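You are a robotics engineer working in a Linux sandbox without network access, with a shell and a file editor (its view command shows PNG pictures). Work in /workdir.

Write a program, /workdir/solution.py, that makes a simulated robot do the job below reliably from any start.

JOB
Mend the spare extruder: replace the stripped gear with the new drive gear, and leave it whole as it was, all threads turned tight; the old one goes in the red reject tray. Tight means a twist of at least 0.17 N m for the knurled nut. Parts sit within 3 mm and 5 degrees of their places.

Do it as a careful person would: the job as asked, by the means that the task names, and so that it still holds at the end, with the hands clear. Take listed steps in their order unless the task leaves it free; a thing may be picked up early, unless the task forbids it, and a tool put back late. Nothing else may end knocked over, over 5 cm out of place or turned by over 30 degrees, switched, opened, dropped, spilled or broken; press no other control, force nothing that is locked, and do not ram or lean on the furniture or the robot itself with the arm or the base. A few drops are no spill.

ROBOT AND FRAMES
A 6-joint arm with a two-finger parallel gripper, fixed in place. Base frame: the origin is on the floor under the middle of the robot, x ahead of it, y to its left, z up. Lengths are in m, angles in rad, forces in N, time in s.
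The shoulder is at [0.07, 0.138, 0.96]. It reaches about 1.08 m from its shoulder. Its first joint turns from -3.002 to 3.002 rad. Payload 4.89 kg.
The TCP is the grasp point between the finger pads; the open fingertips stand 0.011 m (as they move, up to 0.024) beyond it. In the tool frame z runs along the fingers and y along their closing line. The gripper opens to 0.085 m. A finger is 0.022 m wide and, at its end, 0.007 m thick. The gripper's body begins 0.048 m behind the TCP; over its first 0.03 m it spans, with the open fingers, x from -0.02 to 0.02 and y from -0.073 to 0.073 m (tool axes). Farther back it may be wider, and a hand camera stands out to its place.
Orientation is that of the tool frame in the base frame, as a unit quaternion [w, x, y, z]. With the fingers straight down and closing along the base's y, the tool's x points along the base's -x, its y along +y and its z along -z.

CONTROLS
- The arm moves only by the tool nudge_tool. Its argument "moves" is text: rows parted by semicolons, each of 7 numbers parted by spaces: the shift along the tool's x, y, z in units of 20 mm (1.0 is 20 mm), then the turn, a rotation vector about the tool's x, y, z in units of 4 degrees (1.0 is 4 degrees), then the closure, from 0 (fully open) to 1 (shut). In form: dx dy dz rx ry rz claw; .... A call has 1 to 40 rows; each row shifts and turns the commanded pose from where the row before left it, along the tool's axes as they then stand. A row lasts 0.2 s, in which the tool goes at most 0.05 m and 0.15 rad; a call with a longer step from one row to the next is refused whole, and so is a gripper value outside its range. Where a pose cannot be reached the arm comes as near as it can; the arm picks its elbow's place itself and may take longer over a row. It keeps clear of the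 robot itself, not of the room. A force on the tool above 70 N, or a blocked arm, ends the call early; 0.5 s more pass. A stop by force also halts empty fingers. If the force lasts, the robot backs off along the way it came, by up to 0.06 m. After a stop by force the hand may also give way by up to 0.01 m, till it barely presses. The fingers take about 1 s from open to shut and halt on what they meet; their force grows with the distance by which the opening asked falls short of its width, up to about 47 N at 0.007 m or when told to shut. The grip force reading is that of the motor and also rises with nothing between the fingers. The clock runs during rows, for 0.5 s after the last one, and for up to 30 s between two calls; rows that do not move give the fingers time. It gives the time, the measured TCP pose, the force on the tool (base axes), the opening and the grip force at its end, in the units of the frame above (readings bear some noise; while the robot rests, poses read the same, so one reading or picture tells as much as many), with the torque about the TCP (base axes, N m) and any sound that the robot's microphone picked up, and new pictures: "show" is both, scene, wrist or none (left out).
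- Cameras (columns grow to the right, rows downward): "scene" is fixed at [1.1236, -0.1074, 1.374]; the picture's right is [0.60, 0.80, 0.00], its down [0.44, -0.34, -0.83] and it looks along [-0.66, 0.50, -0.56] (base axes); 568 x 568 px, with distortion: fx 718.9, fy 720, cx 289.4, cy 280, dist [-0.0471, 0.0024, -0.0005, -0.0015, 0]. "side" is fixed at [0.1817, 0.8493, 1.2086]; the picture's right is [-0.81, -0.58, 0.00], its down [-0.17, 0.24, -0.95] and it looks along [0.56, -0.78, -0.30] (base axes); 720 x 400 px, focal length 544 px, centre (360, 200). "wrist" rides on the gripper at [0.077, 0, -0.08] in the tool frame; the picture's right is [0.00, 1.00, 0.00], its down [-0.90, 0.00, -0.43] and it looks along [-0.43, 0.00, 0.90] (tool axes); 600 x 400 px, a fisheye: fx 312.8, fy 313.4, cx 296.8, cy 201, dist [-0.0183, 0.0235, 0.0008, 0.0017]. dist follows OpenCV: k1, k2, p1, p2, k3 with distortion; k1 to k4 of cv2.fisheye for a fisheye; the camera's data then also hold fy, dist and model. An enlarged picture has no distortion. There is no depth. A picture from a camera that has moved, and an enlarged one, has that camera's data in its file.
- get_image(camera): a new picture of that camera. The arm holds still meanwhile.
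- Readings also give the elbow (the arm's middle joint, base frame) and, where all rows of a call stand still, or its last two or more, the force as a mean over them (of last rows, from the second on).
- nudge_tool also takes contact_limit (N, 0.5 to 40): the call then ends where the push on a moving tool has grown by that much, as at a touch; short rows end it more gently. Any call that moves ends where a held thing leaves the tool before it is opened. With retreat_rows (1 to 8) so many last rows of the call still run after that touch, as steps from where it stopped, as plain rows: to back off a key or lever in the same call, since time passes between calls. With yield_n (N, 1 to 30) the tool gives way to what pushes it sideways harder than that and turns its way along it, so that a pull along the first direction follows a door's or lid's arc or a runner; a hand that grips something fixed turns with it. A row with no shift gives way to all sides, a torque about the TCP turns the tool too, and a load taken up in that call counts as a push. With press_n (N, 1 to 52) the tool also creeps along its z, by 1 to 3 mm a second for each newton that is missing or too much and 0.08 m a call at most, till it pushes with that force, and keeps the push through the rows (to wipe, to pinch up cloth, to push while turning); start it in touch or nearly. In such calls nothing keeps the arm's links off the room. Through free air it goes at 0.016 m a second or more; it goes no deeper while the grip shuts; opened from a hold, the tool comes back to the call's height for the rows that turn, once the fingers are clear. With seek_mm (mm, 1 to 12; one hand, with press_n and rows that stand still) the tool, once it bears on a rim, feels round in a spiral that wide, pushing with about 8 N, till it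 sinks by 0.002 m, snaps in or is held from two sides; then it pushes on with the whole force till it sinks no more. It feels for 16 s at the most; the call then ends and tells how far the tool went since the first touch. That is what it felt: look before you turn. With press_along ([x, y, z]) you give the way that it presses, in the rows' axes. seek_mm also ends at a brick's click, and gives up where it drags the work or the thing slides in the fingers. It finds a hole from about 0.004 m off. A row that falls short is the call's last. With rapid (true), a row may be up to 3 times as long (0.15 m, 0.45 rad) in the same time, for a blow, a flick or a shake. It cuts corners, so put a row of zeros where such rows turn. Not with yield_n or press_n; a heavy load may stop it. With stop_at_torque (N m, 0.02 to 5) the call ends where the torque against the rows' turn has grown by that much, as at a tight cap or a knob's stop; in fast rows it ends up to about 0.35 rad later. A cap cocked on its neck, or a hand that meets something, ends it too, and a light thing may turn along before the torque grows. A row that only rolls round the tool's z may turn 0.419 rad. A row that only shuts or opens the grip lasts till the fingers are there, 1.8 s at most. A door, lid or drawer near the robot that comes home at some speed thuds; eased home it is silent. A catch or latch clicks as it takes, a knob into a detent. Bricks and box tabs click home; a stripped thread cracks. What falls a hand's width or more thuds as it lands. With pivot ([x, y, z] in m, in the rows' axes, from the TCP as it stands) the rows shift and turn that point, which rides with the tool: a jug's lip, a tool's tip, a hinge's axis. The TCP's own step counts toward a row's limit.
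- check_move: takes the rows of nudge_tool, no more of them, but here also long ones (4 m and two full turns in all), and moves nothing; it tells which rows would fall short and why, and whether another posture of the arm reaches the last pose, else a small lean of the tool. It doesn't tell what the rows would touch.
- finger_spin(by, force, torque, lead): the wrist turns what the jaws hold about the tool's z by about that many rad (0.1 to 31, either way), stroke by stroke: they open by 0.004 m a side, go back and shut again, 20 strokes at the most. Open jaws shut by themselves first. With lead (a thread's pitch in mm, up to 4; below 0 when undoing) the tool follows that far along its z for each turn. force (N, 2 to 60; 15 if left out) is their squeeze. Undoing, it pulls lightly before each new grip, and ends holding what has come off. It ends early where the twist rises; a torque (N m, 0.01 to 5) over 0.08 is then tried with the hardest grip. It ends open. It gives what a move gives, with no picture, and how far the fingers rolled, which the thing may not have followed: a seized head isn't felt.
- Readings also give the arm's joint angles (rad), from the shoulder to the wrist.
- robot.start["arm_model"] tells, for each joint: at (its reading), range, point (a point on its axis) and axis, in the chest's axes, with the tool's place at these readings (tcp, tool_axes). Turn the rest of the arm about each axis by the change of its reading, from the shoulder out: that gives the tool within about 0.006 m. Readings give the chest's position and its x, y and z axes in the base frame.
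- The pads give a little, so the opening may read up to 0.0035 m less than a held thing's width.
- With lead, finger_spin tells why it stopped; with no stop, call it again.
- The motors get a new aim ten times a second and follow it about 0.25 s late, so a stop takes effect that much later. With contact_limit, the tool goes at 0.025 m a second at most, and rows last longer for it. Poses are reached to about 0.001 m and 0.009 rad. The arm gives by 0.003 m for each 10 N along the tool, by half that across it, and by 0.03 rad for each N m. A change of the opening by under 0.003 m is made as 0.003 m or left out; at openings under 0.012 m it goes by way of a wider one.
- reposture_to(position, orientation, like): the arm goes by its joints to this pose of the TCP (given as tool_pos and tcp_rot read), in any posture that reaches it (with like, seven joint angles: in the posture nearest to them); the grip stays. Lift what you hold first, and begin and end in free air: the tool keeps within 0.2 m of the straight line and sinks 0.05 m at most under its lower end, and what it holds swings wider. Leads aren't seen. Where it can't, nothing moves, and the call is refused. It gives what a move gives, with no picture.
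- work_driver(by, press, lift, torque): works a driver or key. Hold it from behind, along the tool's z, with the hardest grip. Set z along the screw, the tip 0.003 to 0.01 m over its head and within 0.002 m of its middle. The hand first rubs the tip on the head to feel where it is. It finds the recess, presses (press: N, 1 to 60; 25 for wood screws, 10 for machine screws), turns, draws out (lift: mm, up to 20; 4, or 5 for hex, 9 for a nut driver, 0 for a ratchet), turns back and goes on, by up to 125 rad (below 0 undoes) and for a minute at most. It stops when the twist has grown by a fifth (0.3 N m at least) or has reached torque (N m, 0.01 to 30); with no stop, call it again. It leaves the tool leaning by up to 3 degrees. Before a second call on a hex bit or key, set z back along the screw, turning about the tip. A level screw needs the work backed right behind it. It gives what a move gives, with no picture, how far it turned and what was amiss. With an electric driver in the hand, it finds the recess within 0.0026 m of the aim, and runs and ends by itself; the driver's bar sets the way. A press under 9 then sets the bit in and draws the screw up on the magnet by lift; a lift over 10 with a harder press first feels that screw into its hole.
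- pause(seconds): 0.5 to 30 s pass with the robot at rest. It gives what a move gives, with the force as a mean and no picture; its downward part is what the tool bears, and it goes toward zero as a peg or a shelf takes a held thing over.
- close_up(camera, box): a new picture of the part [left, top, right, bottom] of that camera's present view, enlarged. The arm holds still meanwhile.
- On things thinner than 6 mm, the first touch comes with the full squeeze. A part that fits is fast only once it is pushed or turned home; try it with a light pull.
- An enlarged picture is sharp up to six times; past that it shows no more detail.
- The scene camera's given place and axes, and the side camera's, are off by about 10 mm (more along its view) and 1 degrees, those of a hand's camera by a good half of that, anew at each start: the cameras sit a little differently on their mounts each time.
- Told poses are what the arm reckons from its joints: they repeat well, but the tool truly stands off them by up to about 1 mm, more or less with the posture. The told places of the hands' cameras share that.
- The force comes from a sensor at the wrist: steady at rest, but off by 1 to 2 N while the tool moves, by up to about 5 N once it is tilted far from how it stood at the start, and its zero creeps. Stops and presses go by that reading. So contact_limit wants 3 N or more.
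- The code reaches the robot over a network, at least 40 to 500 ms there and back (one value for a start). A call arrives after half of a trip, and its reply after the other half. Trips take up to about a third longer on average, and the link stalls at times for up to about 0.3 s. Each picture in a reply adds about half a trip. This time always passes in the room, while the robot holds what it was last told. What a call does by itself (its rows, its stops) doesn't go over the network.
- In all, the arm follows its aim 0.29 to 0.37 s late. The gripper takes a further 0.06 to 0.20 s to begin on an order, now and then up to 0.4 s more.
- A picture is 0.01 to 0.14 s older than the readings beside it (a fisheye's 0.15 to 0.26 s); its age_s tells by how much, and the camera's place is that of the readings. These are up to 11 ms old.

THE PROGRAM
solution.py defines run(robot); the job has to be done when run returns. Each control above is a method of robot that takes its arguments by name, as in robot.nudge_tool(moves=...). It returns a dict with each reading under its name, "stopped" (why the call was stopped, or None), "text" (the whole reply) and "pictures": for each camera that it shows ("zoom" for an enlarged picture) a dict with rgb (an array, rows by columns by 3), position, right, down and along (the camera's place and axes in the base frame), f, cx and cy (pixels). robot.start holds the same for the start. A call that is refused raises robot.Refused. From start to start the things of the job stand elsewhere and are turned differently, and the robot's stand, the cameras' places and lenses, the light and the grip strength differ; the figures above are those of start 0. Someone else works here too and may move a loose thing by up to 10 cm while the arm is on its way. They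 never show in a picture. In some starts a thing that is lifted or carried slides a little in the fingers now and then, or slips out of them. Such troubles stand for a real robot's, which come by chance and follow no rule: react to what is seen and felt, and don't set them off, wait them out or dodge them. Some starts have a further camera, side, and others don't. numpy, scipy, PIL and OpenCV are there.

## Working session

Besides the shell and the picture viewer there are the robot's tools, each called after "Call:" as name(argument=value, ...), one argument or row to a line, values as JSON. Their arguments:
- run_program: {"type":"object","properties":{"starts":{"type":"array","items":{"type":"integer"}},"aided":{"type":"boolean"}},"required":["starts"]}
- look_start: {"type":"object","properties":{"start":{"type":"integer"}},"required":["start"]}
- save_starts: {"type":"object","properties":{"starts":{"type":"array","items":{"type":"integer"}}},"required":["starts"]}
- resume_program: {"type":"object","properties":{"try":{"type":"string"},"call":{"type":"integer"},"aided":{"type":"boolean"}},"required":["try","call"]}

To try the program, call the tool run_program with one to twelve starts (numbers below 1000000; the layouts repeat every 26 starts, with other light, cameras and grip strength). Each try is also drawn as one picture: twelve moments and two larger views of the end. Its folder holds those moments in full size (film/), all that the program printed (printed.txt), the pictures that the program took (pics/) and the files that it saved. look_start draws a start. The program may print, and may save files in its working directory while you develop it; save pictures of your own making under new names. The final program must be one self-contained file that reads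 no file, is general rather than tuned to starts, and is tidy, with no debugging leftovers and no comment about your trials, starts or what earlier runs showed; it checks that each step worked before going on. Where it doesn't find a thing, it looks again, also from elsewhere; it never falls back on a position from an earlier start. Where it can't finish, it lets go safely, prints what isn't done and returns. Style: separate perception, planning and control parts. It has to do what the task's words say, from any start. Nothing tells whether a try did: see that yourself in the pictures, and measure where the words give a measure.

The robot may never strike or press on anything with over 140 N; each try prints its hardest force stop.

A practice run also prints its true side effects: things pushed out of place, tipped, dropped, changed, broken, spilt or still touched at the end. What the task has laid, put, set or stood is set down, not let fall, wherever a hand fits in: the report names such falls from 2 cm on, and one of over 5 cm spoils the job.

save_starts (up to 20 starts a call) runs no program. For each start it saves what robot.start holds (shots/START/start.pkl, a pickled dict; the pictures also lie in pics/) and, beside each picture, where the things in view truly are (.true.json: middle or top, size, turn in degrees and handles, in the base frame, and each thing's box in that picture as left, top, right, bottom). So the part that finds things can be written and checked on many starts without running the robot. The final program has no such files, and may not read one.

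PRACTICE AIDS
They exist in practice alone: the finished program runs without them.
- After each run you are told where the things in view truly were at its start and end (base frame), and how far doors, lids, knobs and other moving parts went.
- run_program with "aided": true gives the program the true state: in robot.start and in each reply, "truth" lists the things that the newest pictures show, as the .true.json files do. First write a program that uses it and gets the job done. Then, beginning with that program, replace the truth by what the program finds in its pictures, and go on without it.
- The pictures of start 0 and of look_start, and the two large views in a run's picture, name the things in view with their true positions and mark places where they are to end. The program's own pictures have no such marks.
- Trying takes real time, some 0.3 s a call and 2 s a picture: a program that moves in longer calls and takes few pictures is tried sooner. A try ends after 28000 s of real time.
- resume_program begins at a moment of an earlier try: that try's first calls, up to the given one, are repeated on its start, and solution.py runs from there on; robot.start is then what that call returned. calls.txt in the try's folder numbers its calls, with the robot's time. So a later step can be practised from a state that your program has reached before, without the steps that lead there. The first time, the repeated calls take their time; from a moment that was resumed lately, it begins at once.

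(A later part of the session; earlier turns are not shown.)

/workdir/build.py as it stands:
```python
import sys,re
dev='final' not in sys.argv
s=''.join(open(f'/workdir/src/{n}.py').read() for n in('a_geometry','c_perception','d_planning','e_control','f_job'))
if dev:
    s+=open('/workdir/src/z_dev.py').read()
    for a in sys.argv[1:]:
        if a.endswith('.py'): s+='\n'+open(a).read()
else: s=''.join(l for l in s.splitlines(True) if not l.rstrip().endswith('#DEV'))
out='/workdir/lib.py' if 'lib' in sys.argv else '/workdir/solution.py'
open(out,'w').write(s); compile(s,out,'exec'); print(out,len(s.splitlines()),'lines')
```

```bash
cd /workdir; cat src/c_perception.py
```

```text
# ======================================================================================
# Perception
# ======================================================================================

FINGER_REACH = ([0, 0.017, 0.025, 0.042, 0.055, 0.068, 0.085],
                [0.0242, 0.0246, 0.0242, 0.0223, 0.0201, 0.0168, 0.0112])


def finger_reach(opening):
    """How far the fingertips stand beyond the TCP."""
    return float(np.interp(opening, *FINGER_REACH))


def finger_shape(opening):
    half, tip = opening / MM / 2, finger_reach(opening) / MM
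    shape = Shape()
    for side in (1, -1):
        shape.solid(oblong(24, 9.5, 0, side * (half + 4)), tip - 40, tip + 1)
        shape.solid(oblong(24, 16, 0, side * (half + 12)), tip - 75, tip - 18)
    return shape


# Colours by the log ratios red/green (u) and green/blue (v), which shade hardly changes.
COLOURS = {
    "teal": lambda u, v: (u < -0.35) & (np.abs(v) < 0.3),
    "yellow": lambda u, v: (v > 0.65) & (u > 0) & (u < 0.45 * v),
    "orange": lambda u, v: (u > 0.45) & (v > 0.35) & (v < 2.2 * u),
    "red": lambda u, v: (u > 0.5) & (v < 0.2),
}


class View:
    """One picture with its camera; `mount` corrects the told camera pose."""

    def __init__(self, picture, mount, tool=None, opening=0.0):
        self.rgb = picture["rgb"]
        self.size = np.array(self.rgb.shape[1::-1])
        self.told = Pose(np.array([picture[key] for key in ("right", "down", "along")]).T,
                         np.array(picture["position"]))
        self.pose = self.told @ mount
        self.focal = np.array([picture["f"], picture.get("fy", picture["f"])])
        self.centre = np.array([picture["cx"], picture["cy"]])
        self.fisheye = np.array(picture["dist"]) if picture.get("model") == "fisheye" else None
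        self.tool = tool
        self.blockers = [(finger_shape(opening), tool)] if tool else []
        self.lab = cv2.cvtColor(self.rgb.astype(np.float32) / 255, cv2.COLOR_RGB2Lab)
        log = np.log(cv2.GaussianBlur(self.rgb.astype(np.float32), (0, 0), 1) + 8)
        self.chroma = log[..., :2] - log[..., 1:]
        self._slopes = {}

    def mask(self, colour):
        bright = self.lab[..., 0] > 8
        return (COLOURS[colour](self.chroma[..., 0], self.chroma[..., 1]) & bright).astype(np.uint8)

    def remount(self, mount):
        self.pose = self.told @ mount

    def _bend(self, angle):
        return 1 + np.polyval([*self.fisheye[::-1], 0], angle ** 2)

    def project(self, points):
        local = self.pose.inv(points)
        if self.fisheye is None:
            return local[..., :2] / np.maximum(local[..., 2:], 1e-6) * self.focal + self.centre
        angle = np.arctan2(norm(local[..., :2]), local[..., 2])[..., None]
        return unit(local[..., :2]) * angle * self._bend(angle) * self.focal + self.centre

    def ray(self, pixels):
        flat = (pixels - self.centre) / self.focal
        if self.fisheye is not None:
            angle = bent = norm(flat)[..., None]
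            for _ in range(4):
                angle = bent / self._bend(angle)
            flat = unit(flat) * np.tan(np.minimum(angle, 1.5))
        return unit(np.concatenate([flat, np.ones_like(flat[..., :1])], -1) @ self.pose.R.T)

    def on_plane(self, pixels, height):
        rays = self.ray(pixels)
        return self.pose.p + rays * ((height - self.pose.p[2]) / np.minimum(rays[..., 2:], -0.05))

    def inside(self, pixels, border=3):
        return ((pixels > border) & (pixels < self.size - 1 - border)).all(-1)

    def hidden(self, points, others=()):
        hidden = np.zeros(len(points), bool)
        for shape, pose in [*self.blockers, *others]:
            hidden |= shape.hides(pose.inv(points), pose.inv(self.pose.p))
        return hidden

    def visible(self, shape, pose, others=()):
        """Points and tangents of the shape's edges that this picture should show."""
        points, tangents, normals1, normals2 = shape.edges.transpose(1, 0, 2)
        to_eye = unit(pose.inv(self.pose.p) - points)
        a, b = (to_eye * normals1).sum(1), (to_eye * normals2).sum(1)
        facing = np.where(shape.outline_only, a * b < 0, np.maximum(a, b) > 0.1)
        points, tangents = pose(points[facing]), tangents[facing] @ pose.R.T
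        shown = self.inside(self.project(points)) & ~self.hidden(points, [(shape, pose), *others])
        return points[shown], tangents[shown]

    def slopes(self, blur):
        """The colour gradient along columns and rows, at the nearest octave of blur (in pixels)."""
        blur = 2 ** int(np.clip(round(np.log2(blur)), 0, 3))
        if blur not in self._slopes:
            smooth = cv2.GaussianBlur(self.lab, (0, 0), blur)
            self._slopes[blur] = [cv2.Sobel(smooth, -1, *axis, scale=blur / 8) for axis in ((1, 0), (0, 1))]
        return self._slopes[blur]

    def _across_and_along(self, pixels, directions, blur):
        """Strength of the colour change across and along the given directions."""
        dx, dy = (cv2.remap(slope, pixels.astype(np.float32), None, cv2.INTER_LINEAR)
                  for slope in self.slopes(blur))
        tx, ty = directions[..., :1], directions[..., 1:]
        return norm(dx * ty - dy * tx), norm(dx * tx + dy * ty)

    def _trace(self, points, tangents):
        pixels = self.project(points)
        scale = self.focal[0] / norm(points.mean(0) - self.pose.p)
        return pixels, unit(self.project(points + tangents * 1e-4) - pixels), scale

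    def edges_near(self, points, tangents, reach):
        """For each edge point the nearest edge in the picture, as a plane through the eye.

        Gives the planes' normals, the points' distances from them and the edges' weights."""
        pixels, along, scale = self._trace(points, tangents)
        across = along[:, ::-1] * [1, -1]
        step = max(reach * scale / 8, 0.35)
        steps = np.arange(-9, 10)
        line = pixels[:, None] + (steps * step)[:, None] * across[:, None]
        strength, skew = self._across_and_along(line, along[:, None], step)
        before, here, after = strength[:, :-2], strength[:, 1:-1], strength[:, 2:]
        merit = np.maximum(here - skew[:, 1:-1], 0) * (here >= before) * (here >= after)
        best = (np.sqrt(merit) * np.exp(-0.5 * (steps[1:-1] / 6) ** 2)).argmax(1)
        a, b, c, merit = (values[np.arange(len(best)), best] for values in (before, here, after, merit))
        offset = steps[1:-1][best] + np.clip(0.5 * (a - c) / np.minimum(a - 2 * b + c, -1e-6), -1, 1)
        hits = pixels + (offset * step)[:, None] * across
        normals = unit(np.cross(self.ray(hits), self.ray(hits + along)))
        return normals, ((points - self.pose.p) * normals).sum(1), merit / (merit + 1.0)

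    def support(self, points, tangents, shifts, tolerance):
        """How well the picture bears out these edges (-1 to 1), for each shift of them."""
        _, along, scale = self._trace(points, tangents)
        across, skew = self._across_and_along(self.project(points + shifts[:, None]), along, tolerance * scale)
        return ((across - skew) / (across + skew + 1.0)).mean(1)


@dataclass
class Patch:
    """A patch of colour, laid onto a level plane."""
    centre: np.ndarray
    yaw: float
    length: float
    width: float
    eye: np.ndarray


def patches(view, mask, height):
    mask = cv2.morphologyEx(mask, cv2.MORPH_CLOSE, np.ones((3, 3), np.uint8))
    found = []
    for contour in cv2.findContours(mask, cv2.RETR_EXTERNAL, cv2.CHAIN_APPROX_NONE)[0]:
        if cv2.contourArea(contour) >= 30:
            flat = view.on_plane(contour[:, 0].astype(float), height)[:, :2]
            centre, (a, b), angle = cv2.minAreaRect((flat / MM).astype(np.float32))
            found.append(Patch(np.r_[np.array(centre) * MM, height], (angle + 90 * (b > a)) * DEG,
                               max(a, b) * MM, min(a, b) * MM, view.pose.p))
    return found


def companions(seed, seen, distance):
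    """From each view's patches, the longest one near the seed."""
    nearby = ([patch for patch in found if norm(patch.centre - seed.centre) < distance] for found in seen)
    return [max(found, key=lambda patch: patch.length) for found in nearby if found]


def spot_extruder(views, bench):
    """Patches of the yellow cover over the teal plate, at most one a view, on which the views agree best."""
    def covers(view):
        plates = [p for p in patches(view, view.mask("teal"), bench + 57 * MM) if 0.04 < p.length < 0.22]
        return [p for p in patches(view, view.mask("yellow"), bench + NUT_SEAT * MM) if 0.06 < p.length < 0.2
                and any(norm(p.centre - plate.centre) < 0.09 for plate in plates)]

    seen = [covers(view) for view in views]
    groups = [companions(seed, seen, 0.07) for seed in itertools.chain(*seen)]
    return max(groups, key=lambda group: sum(p.length ** 3 for p in group), default=[])


def twists(turns=(), shifts=()):
    """The motions open to a fit, as columns of (rotation vector, shift)."""
    return np.array([*(np.r_[axis, 0, 0, 0] for axis in turns), *(np.r_[0, 0, 0, axis] for axis in shifts)]).T


SEEN, SURE = 0.36, 0.5      # scores from which a pose is believed, and from which none better is sought
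FREE = twists(np.eye(3), np.eye(3))
UPRIGHT = twists([UP], np.eye(3))
SLIDING = twists([UP], [EX, EY])


def fit(shape, pose, views, freedom, reaches, others=(), mount=None, mount_freedom=None):
    """Move the pose, and the camera's mount if given, till the shape's edges lie on the pictures'."""
    for reach in reaches:
        pivot, rows = pose(shape.middle), []
        for view in views:
            if mount:
                view.remount(mount)
            points, tangents = view.visible(shape, pose, others)
            if len(points) < 10:
                continue
            normals, misses, weights = view.edges_near(points, tangents, reach * MM)
            slopes = np.c_[np.cross(points - pivot, normals), normals] @ freedom
            if mount:
                camera = np.c_[np.cross(points - view.pose.p, normals) @ view.pose.R, normals @ view.pose.R]
                slopes = np.c_[slopes, -camera @ mount_freedom]
            rows.append((slopes, misses, weights))
        if not rows:
            break
        slopes, misses, weights = (np.concatenate(column) for column in zip(*rows))
        damping = np.diag(1e-3 * (slopes ** 2).mean(0) + 1e-7)
        step = np.zeros(slopes.shape[1])
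        for _ in range(5):
            trust = weights / (1 + ((misses + slopes @ step) / (0.3 * reach * MM)) ** 2) ** 2
            step = -np.linalg.solve(slopes.T @ (slopes * trust[:, None]) + damping, slopes.T @ (trust * misses))
        twist = freedom @ step[:freedom.shape[1]]
        pose = Pose(rot(twist[:3]), pivot + twist[3:]) @ pose.shifted(-pivot)
        if mount:
            twist = mount_freedom @ step[freedom.shape[1]:]
            mount = mount @ Pose(rot(twist[:3]), twist[3:])
    return (pose, mount) if mount else pose


@dataclass(frozen=True, eq=False)
class Match:
    """A pose with its score in the worst view, and the evidence summed over all edges in all views."""
    pose: Pose
    score: float
    evidence: float


def judge(shape, pose, views, others=()):
    scores, evidence = [], 0.0
    for view in views:
        points, tangents = view.visible(shape, pose, others)
        scores.append(view.support(points, tangents, np.zeros((1, 3)), 0.3 * MM)[0] if len(points) >= 25 else 0)
        evidence += len(points) * (scores[-1] - 0.25)
    return Match(pose, min(scores), evidence)


def strongest(matches):
    return max(matches, key=lambda match: match.evidence)


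def best_match(shape, guesses, shifts, tolerance, views, freedom, others=()):
    """Try each guess at each shift, fit the most promising ones, and give the best."""
    ranked = []
    for guess in guesses:
        total = np.zeros(len(shifts))
        for view in views:
            points, tangents = view.visible(shape, guess, others)
            if len(points) >= 25:
                few = np.linspace(0, len(points) - 1, min(len(points), 80)).astype(int)
                total += view.support(points[few], tangents[few], shifts, tolerance)
        ranked.append((total.max(), guess.shifted(shifts[total.argmax()])))
    ranked.sort(key=lambda entry: -entry[0])
    reaches = np.maximum(np.array([2, 1.5, 1, 0.7, 0.5, 0, 0]) * tolerance / MM, 0.7)
    return strongest(judge(shape, fit(shape, pose, views, freedom, reaches, others), views, others)
                     for _, pose in ranked[:6])


def spins(kind, pose, step=10 * DEG):
    """A round part's pose at each turn about its own axis that looks different."""
    return [pose @ level(yaw=a) for a in np.arange(0, kind.symmetry - 1e-6, step)] if kind.round else [pose]


def cube(half, step, half_z=None):
    def axis(extent):
        return np.arange(-round(extent / step), round(extent / step) + 1) * step
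    return grid(axis(half), axis(half), axis(half if half_z is None else half_z))


def track(kind, pose, views, others):
    """Match a part that still rests about where it was."""
    return best_match(kind.shape, spins(kind, pose), cube(4 * MM, MM, 0), MM, views, SLIDING, others)


def attitudes(kind, roll, yaw):
    """The ways in which a part may lie at this tilt; a long one lies near the given yaw."""
    if kind.round:
        bearings = [0] if roll in (0, 180) else np.arange(0, 360, 45 if roll < 30 else 20) * DEG
        return [pose for bearing in bearings
                for pose in spins(kind, level(yaw=bearing) @ Pose(rot(EX * roll * DEG), np.zeros(3)), 15 * DEG)]
    pitches = (0, 7, -7, 15, -15, 25, -25) if kind.jaws else (0,)
    return [Pose(rot(UP * (yaw + turn * DEG)) @ rot(EY * pitch * DEG) @ rot(EX * side * DEG), np.zeros(3))
            for turn in (0, 4, -4, 8, -8) for pitch in pitches for side in {roll % 360, -roll % 360}]


def locate(kind, near, yaw, views, others):
    """Match a part that lies anyhow, with its middle near the given point."""
    matches = []
    for roll in kind.rolls:
        guesses = [pose.shifted(near - pose(kind.shape.middle)) for pose in attitudes(kind, roll, yaw)]
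        matches.append(best_match(kind.shape, guesses, cube(12 * MM, 3 * MM), 2 * MM, views, FREE, others))
        say('    roll', roll, 'tilt %.0f' % (matches[-1].pose.tilt / DEG), '%.2f %.0f' % (matches[-1].score, matches[-1].evidence))  #DEV
        if len(matches) >= 2 and strongest(matches).score > SURE:
            break
    return strongest(matches)


def locate_in_hand(kind, expected, view):
    """Match a held part, which may have slid or tipped between the pads."""
    x, y, z = view.tool.R.T
    spin = [expected.R[:, 2]] if kind.round else []
    guesses = spins(kind, expected)
    firm = best_match(kind.shape, guesses, np.zeros((1, 3)), 0.7 * MM, [view], twists(spin, [x, y]))
    pivot = expected(kind.shape.middle)
    guesses = [Pose(rot(y * tip), pivot) @ pose.shifted(-pivot)
               for tip in np.arange(-35, 36, 5) * DEG for pose in guesses]
    shifts = grid(*[np.arange(-10, 10.1, 2) * MM] * 2) @ [x, z]
    slid = best_match(kind.shape, guesses, shifts, 1.5 * MM, [view], twists([*spin, y], [x, y, z]))
    say('  in hand: firm', np.round(view.tool.R.T @ (firm.pose.p - expected.p) / MM, 2), '%.2f' % firm.score, 'slid', np.round(view.tool.R.T @ (slid.pose(kind.shape.middle) - pivot) / MM, 2), 'tip %.1f' % (np.cross(expected.R[:, 2], slid.pose.R[:, 2]) @ y / DEG), '%.2f' % slid.score)  #DEV
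    # A nut is too small to show its distance well, so it counts as firm unless the picture speaks clearly against that.
    play, doubt = (1.2 * MM, 0.2 if firm.score >= SEEN else 0) if kind is NUT else (0.7 * MM, 0.03)
    return firm if abs((firm.pose.p - expected.p) @ x) < play and firm.score > slid.score - doubt else slid


def has_colour(part, pose, view):
    """Whether the picture shows the part's colour at this pose; tells the two gears apart."""
    if part.shape is not GEAR.shape:
        return True
    outline = cv2.convexHull(view.project(pose(part.shape.skin)).astype(np.int32))
    inside = cv2.fillConvexPoly(np.zeros(view.rgb.shape[:2], np.uint8), outline, 1) > 0
    return (view.mask("orange")[inside].sum() > 0.25 * inside.sum()) == (part.colour == "orange")


def assembly(frame):
    """The closed extruder's loose parts, as things that hide others."""
    nuts = [(NUT.shape, frame @ level([x * MM, 0, NUT_SEAT * MM])) for x in (-STUD_X, STUD_X)]
    return [(GEAR.shape, frame @ level(UP * GEAR_SEAT * MM)), *nuts,
            (COVER.shape, frame @ level(UP * COVER_SEAT * MM))]


def reconcile(views, places, frame, freedom, mount, mount_freedom):
    """The frame's pose and the camera's mount, given the place at which each view has the closed extruder."""
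    # Each view sees it displaced by the mount's error, which turns with the hand.
    rows = np.vstack([np.c_[freedom[3:], -view.pose.R @ mount_freedom[3:]] for view in views])
    motion, error = np.split(np.linalg.lstsq(rows, np.ravel(places - frame.p), rcond=None)[0], [freedom.shape[1]])
    frame, mount = frame.shifted(freedom[3:] @ motion), mount @ level(mount_freedom[3:] @ error)
    frame, mount = fit(FRAME.shape, frame, views, freedom, (4, 3, 3, 2, 2, 1.5, 1, 1), assembly(frame),
                       mount, mount_freedom)
    say('  calibrated', np.round(frame.p, 4), '%.2f' % (frame.yaw / DEG), np.round(rotvec(mount.R) / DEG, 2), np.round(mount.p / MM, 2), [round(float(judge(FRAME.shape, frame, [v], assembly(frame)).score), 2) for v in views])  #DEV
    if judge(FRAME.shape, frame, views, assembly(frame)).score < SURE:
        raise Trouble("the pictures of the extruder do not agree")
    return frame, mount


def calibrate(views, frame):
    """The frame's pose and the camera's mount, from views at several yaws. These leave the height uncertain."""
    cover = frame @ level(UP * COVER_SEAT * MM)
    shape = COVER.shape.carrying([(shape, cover.inv @ pose) for shape, pose in assembly(frame) if shape is NUT.shape])
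    guesses = [cover @ level(yaw=turn * DEG) for turn in (0, 3, -3, 6, -6)]
    seen = [best_match(shape, guesses, cube(0.024, 0.003), 2 * MM, [view], UPRIGHT).pose for view in views]
    frame = level(frame.p, np.angle(sum(np.exp(1j * pose.yaw) for pose in seen)))
    sideways = [EX, unit(np.cross(EX, views[0].told.R.T @ views[0].tool.R[:, 2]))]
    places = np.array([pose.p for pose in seen]) - UP * COVER_SEAT * MM
    return reconcile(views, places, frame, UPRIGHT, level(), twists(np.eye(3), sideways))


def triangulate(sightings):
    """The point nearest to the lines of sight of patches seen from several places; whole patches count most."""
    across = [(np.eye(3) - np.outer(*[unit(p.centre - p.eye)] * 2)) * p.length ** 6 for p in sightings]
    return np.linalg.solve(sum(across), sum(a @ p.eye for a, p in zip(across, sightings)))


class Bench:
    """The bench top: where it is bare, and how high the unnamed things on it may stand."""
    CELL, HALF, LAYER, LAYERS = 0.005, 0.55, 0.01, 27
    BOARD_SIZE, BOARD_HEIGHT, PEG_HEIGHT = 0.11, 0.009, 0.03

    def __init__(self, views, centre):
        self.z = centre[2]
        self.origin = centre[:2] - self.HALF
        steps = np.arange(0, 2 * self.HALF, self.CELL)
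        self.cells = (self.origin + grid(steps, steps)).reshape(len(steps), len(steps), 2)
        self.wood = self._wood_colour(views, centre)
        masks = [ndimage.binary_erosion(self.wood_mask(view)) for view in views]
        votes = np.array([self._from_above(view, mask, 0) for view, mask in zip(views, masks)])
        wooden = ndimage.binary_opening(np.nansum(votes, 0) > 0.45 * np.isfinite(votes).sum(0), iterations=2)
        pieces, _ = ndimage.label(wooden)
        wooden = pieces == np.bincount(pieces[wooden]).argmax()
        hull = cv2.convexHull(cv2.findNonZero(wooden.astype(np.uint8)))
        self.extent = cv2.fillConvexPoly(np.zeros(wooden.shape, np.uint8), hull, 1) > 0
        self.ground = self._parts_board(views, wooden)
        self.bare = wooden & (self.ground == 0)
        self.heights = np.maximum(self._clutter(views, masks), self.ground)

    @staticmethod
    def _wood_colour(views, centre):
        samples = []
        for view in views:
            pixels = view.project(centre + cube(0.2, 0.01, 0))
            columns, rows = pixels[view.inside(pixels)].astype(int).T
            samples.append(view.chroma[rows, columns])
        samples = np.vstack(samples)
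        return np.median(samples[((samples > 0.04) & (samples < 0.5)).all(1)], 0)

    def wood_mask(self, view):
        u, v = np.moveaxis(view.chroma - self.wood, -1, 0)
        like = (u + v > -0.17) & (u + v < 0.45) & (np.abs(u - v) < 0.17) & (view.lab[..., 0] > 25)
        return ndimage.binary_opening(like, iterations=2)

    def _from_above(self, view, image, height):
        """An image of a view, laid out on the cells at some height over the bench; NaN where unseen."""
        pixels = view.project(np.dstack([self.cells, np.full(self.cells.shape[:2], self.z + height)]))
        values = cv2.remap(image.astype(np.float32), pixels.astype(np.float32), None, cv2.INTER_NEAREST)
        return np.where(view.inside(pixels), values, np.nan)

    def _clutter(self, views, masks):
        """Heights of what stands on the bench or hangs over it. Whatever lies before bare wood is empty."""
        def voxels(images):
            return np.array([[self._from_above(view, image, layer * self.LAYER) for layer in range(self.LAYERS)]
                             for view, image in zip(views, images)])

        filled = ~(voxels(masks) > 0).any(0)
        standing = ndimage.grey_opening(np.cumprod(filled, 0).sum(0), 2)
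        vivid = voxels([ndimage.binary_closing((norm(view.chroma) > 0.6) & (norm(view.chroma - self.wood) > 0.6)
                                               & (view.lab[..., 0] > 4), iterations=3) for view in views])
        coloured = filled & ((vivid > 0).sum(0) >= np.maximum(2, np.isfinite(vivid).sum(0) / 2))
        hanging = ndimage.binary_opening(coloured, np.ones((2, 5, 5))) * np.arange(1, self.LAYERS + 1)[:, None, None]
        layers = np.maximum(standing * ndimage.binary_erosion(self.extent, iterations=4), hanging.max(0))
        return ndimage.grey_dilation(layers, 5) * self.LAYER

    def _parts_board(self, views, wooden):
        """Heights of the square board with its peg, whose wood is paler and yellower than the bench's on all four sides."""
        lab = [[self._from_above(view, view.lab[..., i], self.BOARD_HEIGHT) for view in views] for i in range(3)]
        light, a, b = np.ma.median(np.ma.masked_invalid(lab), 1).filled(0)
        hue = np.arctan2(b, a)
        pale_wood = (light > np.median(light[wooden])) & (b > 0.5 * np.median(b[wooden]))
        yellower = (np.clip(hue - np.median(hue[wooden]), 0, 0.25) * pale_wood).astype(np.float32)
        half, best = self.BOARD_SIZE / 2, (0.03, np.zeros(wooden.shape))
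        for yaw in np.arange(0, 90, 5) * DEG:
            axes = rot(UP * yaw)[:2, :2]
            x, y = (cube(0.1, self.CELL, 0)[:, :2] @ axes).T.reshape(2, 41, 41)
            strips = [(np.abs(u - half - 0.01) < 0.01) & (np.abs(v) < half) for u, v in ((x, y), (-x, y), (y, x), (-y, x))]
            inside, *sides = (cv2.filter2D(yellower, -1, area / area.sum())
                              for area in (np.maximum(np.abs(x), np.abs(y)) < half, *strips))
            contrast = (inside - (np.max(sides, 0) + np.mean(sides, 0)) / 2) * self.extent
            if contrast.max() > best[0]:
                apart = np.abs((self.cells - self.cells.reshape(-1, 2)[contrast.argmax()]) @ axes).max(-1)
                best = contrast.max(), np.select([apart < 0.008, apart < half + 0.002], [self.PEG_HEIGHT, self.BOARD_HEIGHT])
        say('  board contrast %.3f' % best[0])  #DEV
        return best[1]

    def read(self, layer, points):
        index = np.clip(((points[..., :2] - self.origin) / self.CELL).round().astype(int), 0, len(layer) - 1)
        return layer[index[..., 0], index[..., 1]]

    def under(self, points, margin):
        """The cells under the outline of these points, widened by the margin."""
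        corners = ((points[:, :2] - self.origin) / self.CELL).round().astype(np.int32)
        inside = cv2.fillConvexPoly(np.zeros(self.bare.shape, np.uint8), cv2.convexHull(corners[:, ::-1].copy()), 1)
        return ndimage.distance_transform_edt(inside == 0) * self.CELL <= margin

    def explain(self, part):
        """Leave a thing that has been recognised to its own, exact shape."""
        skin = part.pose(part.shape.skin)
        under = self.under(skin, 0.025)
        self.heights[under] = self.ground[under]
        self.bare |= self.under(skin, 0.012) & self.extent & (self.ground == 0)


def apart(places, count):
    """The first few of these (point, yaw) places that do not lie on each other."""
    kept = []
    for point, yaw in places:
        if all(norm(point - other) > 0.02 for other, _ in kept):
            kept.append((point, yaw))
        if len(kept) == count:
            break
    return kept


def sightings(part, views, near, bench):
    """Points, each with a yaw, at which wide views agree on a patch like the part; the likeliest first."""
    size = 0.144 if part.kind is FRAME else np.ptp(part.shape.skin[:, 0])
    lowest = bench.z + (0.057 if part.kind is FRAME else part.shape.middle[2])
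    masks = [view.mask(part.colour) if part.colour else (~bench.wood_mask(view)).astype(np.uint8) for view in views]
    options = []
    for rise in np.arange(0, 0.1, 0.01) if part.kind.jaws else [0]:
        seen = [[patch for patch in patches(view, mask, lowest + rise) if 0.5 * size < patch.length < 1.7 * size
                 and bench.read(bench.extent, patch.centre)] for view, mask in zip(views, masks)]
        for seed in itertools.chain(*seen):
            group = companions(seed, seen, 0.04)
            centre = np.average([patch.centre for patch in group], 0, [patch.length ** 6 for patch in group])
            cost = (0.5 * norm((centre - near)[:2]) + 0.3 * rise + 3 * abs(seed.length - size) + 0.15 / len(group)
                    + 6 * np.mean([norm(patch.centre - centre) for patch in group]))
            options.append((cost, (centre, seed.yaw)))
    return apart((place for _, place in sorted(options, key=lambda entry: entry[0])), 3)


def scan(kind, views, floor, others):
    """Points over the floor points at which the views show the edges of a round part; the likeliest first."""
    centre, best, middles = floor.mean(0), np.full(len(floor), -1.0), floor.copy()
    for attitude in (pose for roll in kind.rolls for pose in attitudes(kind, roll, 0)[::1 + 2 * (roll % 180 > 0)]):
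        pose = attitude.shifted(centre - attitude(kind.shape.middle) * [1, 1, 0] - UP * attitude(kind.shape.skin)[:, 2].min())
        scores = []
        for view in views:
            points, tangents = view.visible(kind.shape, pose)
            few = np.linspace(0, len(points) - 1, 50).astype(int)
            scores.append(view.support(points[few], tangents[few], floor - centre, 1.5 * MM) if len(points) else best * 0)
        better = np.mean(scores, 0) > best
        best[better] = np.mean(scores, 0)[better]
        middles[better] = floor[better] + pose(kind.shape.middle) - centre
    for shape, pose in others:
        best[(norm(middles - pose(shape.middle)) < 0.012) & (shape is kind.shape)] = -1
    return apart(((point, 0.0) for point in middles[np.argsort(-best)]), 4)


class Camera:
    """Takes the hand camera's pictures."""

    def __init__(self, robot, hand):
        self.robot, self.hand = robot, hand
        self.mount = level()
        first = View(robot.start["pictures"]["wrist"], self.mount)
        self.on_tool, self.lens = hand.measured.pose.inv @ first.told, first

    def _view(self, picture, of_load=False):
        view = View(picture, self.mount, self.hand.measured.pose, self.hand.opening)
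        if self.hand.load and not of_load:
            view.blockers.append((self.hand.load.shape, view.tool @ self.hand.hold))
        return view

    def wide(self):
        return self._view(self.robot.get_image(camera="wrist")["pictures"]["wrist"])

    def close(self, point, radius, of_load=False):
        self.lens.pose = self.hand.measured.pose @ self.on_tool @ self.mount
        half = self.lens.focal[0] * np.arctan(radius / norm(point - self.lens.pose.p))
        half = np.clip(half, 50, self.lens.size.min() / 2 - 1)
        centre = np.clip(self.lens.project(point), half, self.lens.size - half)
        box = [int(value) for value in (*(centre - half), *(centre + half))]
        return self._view(self.robot.close_up(camera="wrist", box=box)["pictures"]["zoom"], of_load)
```

```bash
cd /workdir; python3 build.py; cp -r src /tmp/src_bak3
```

```text
/workdir/solution.py 2171 lines
```

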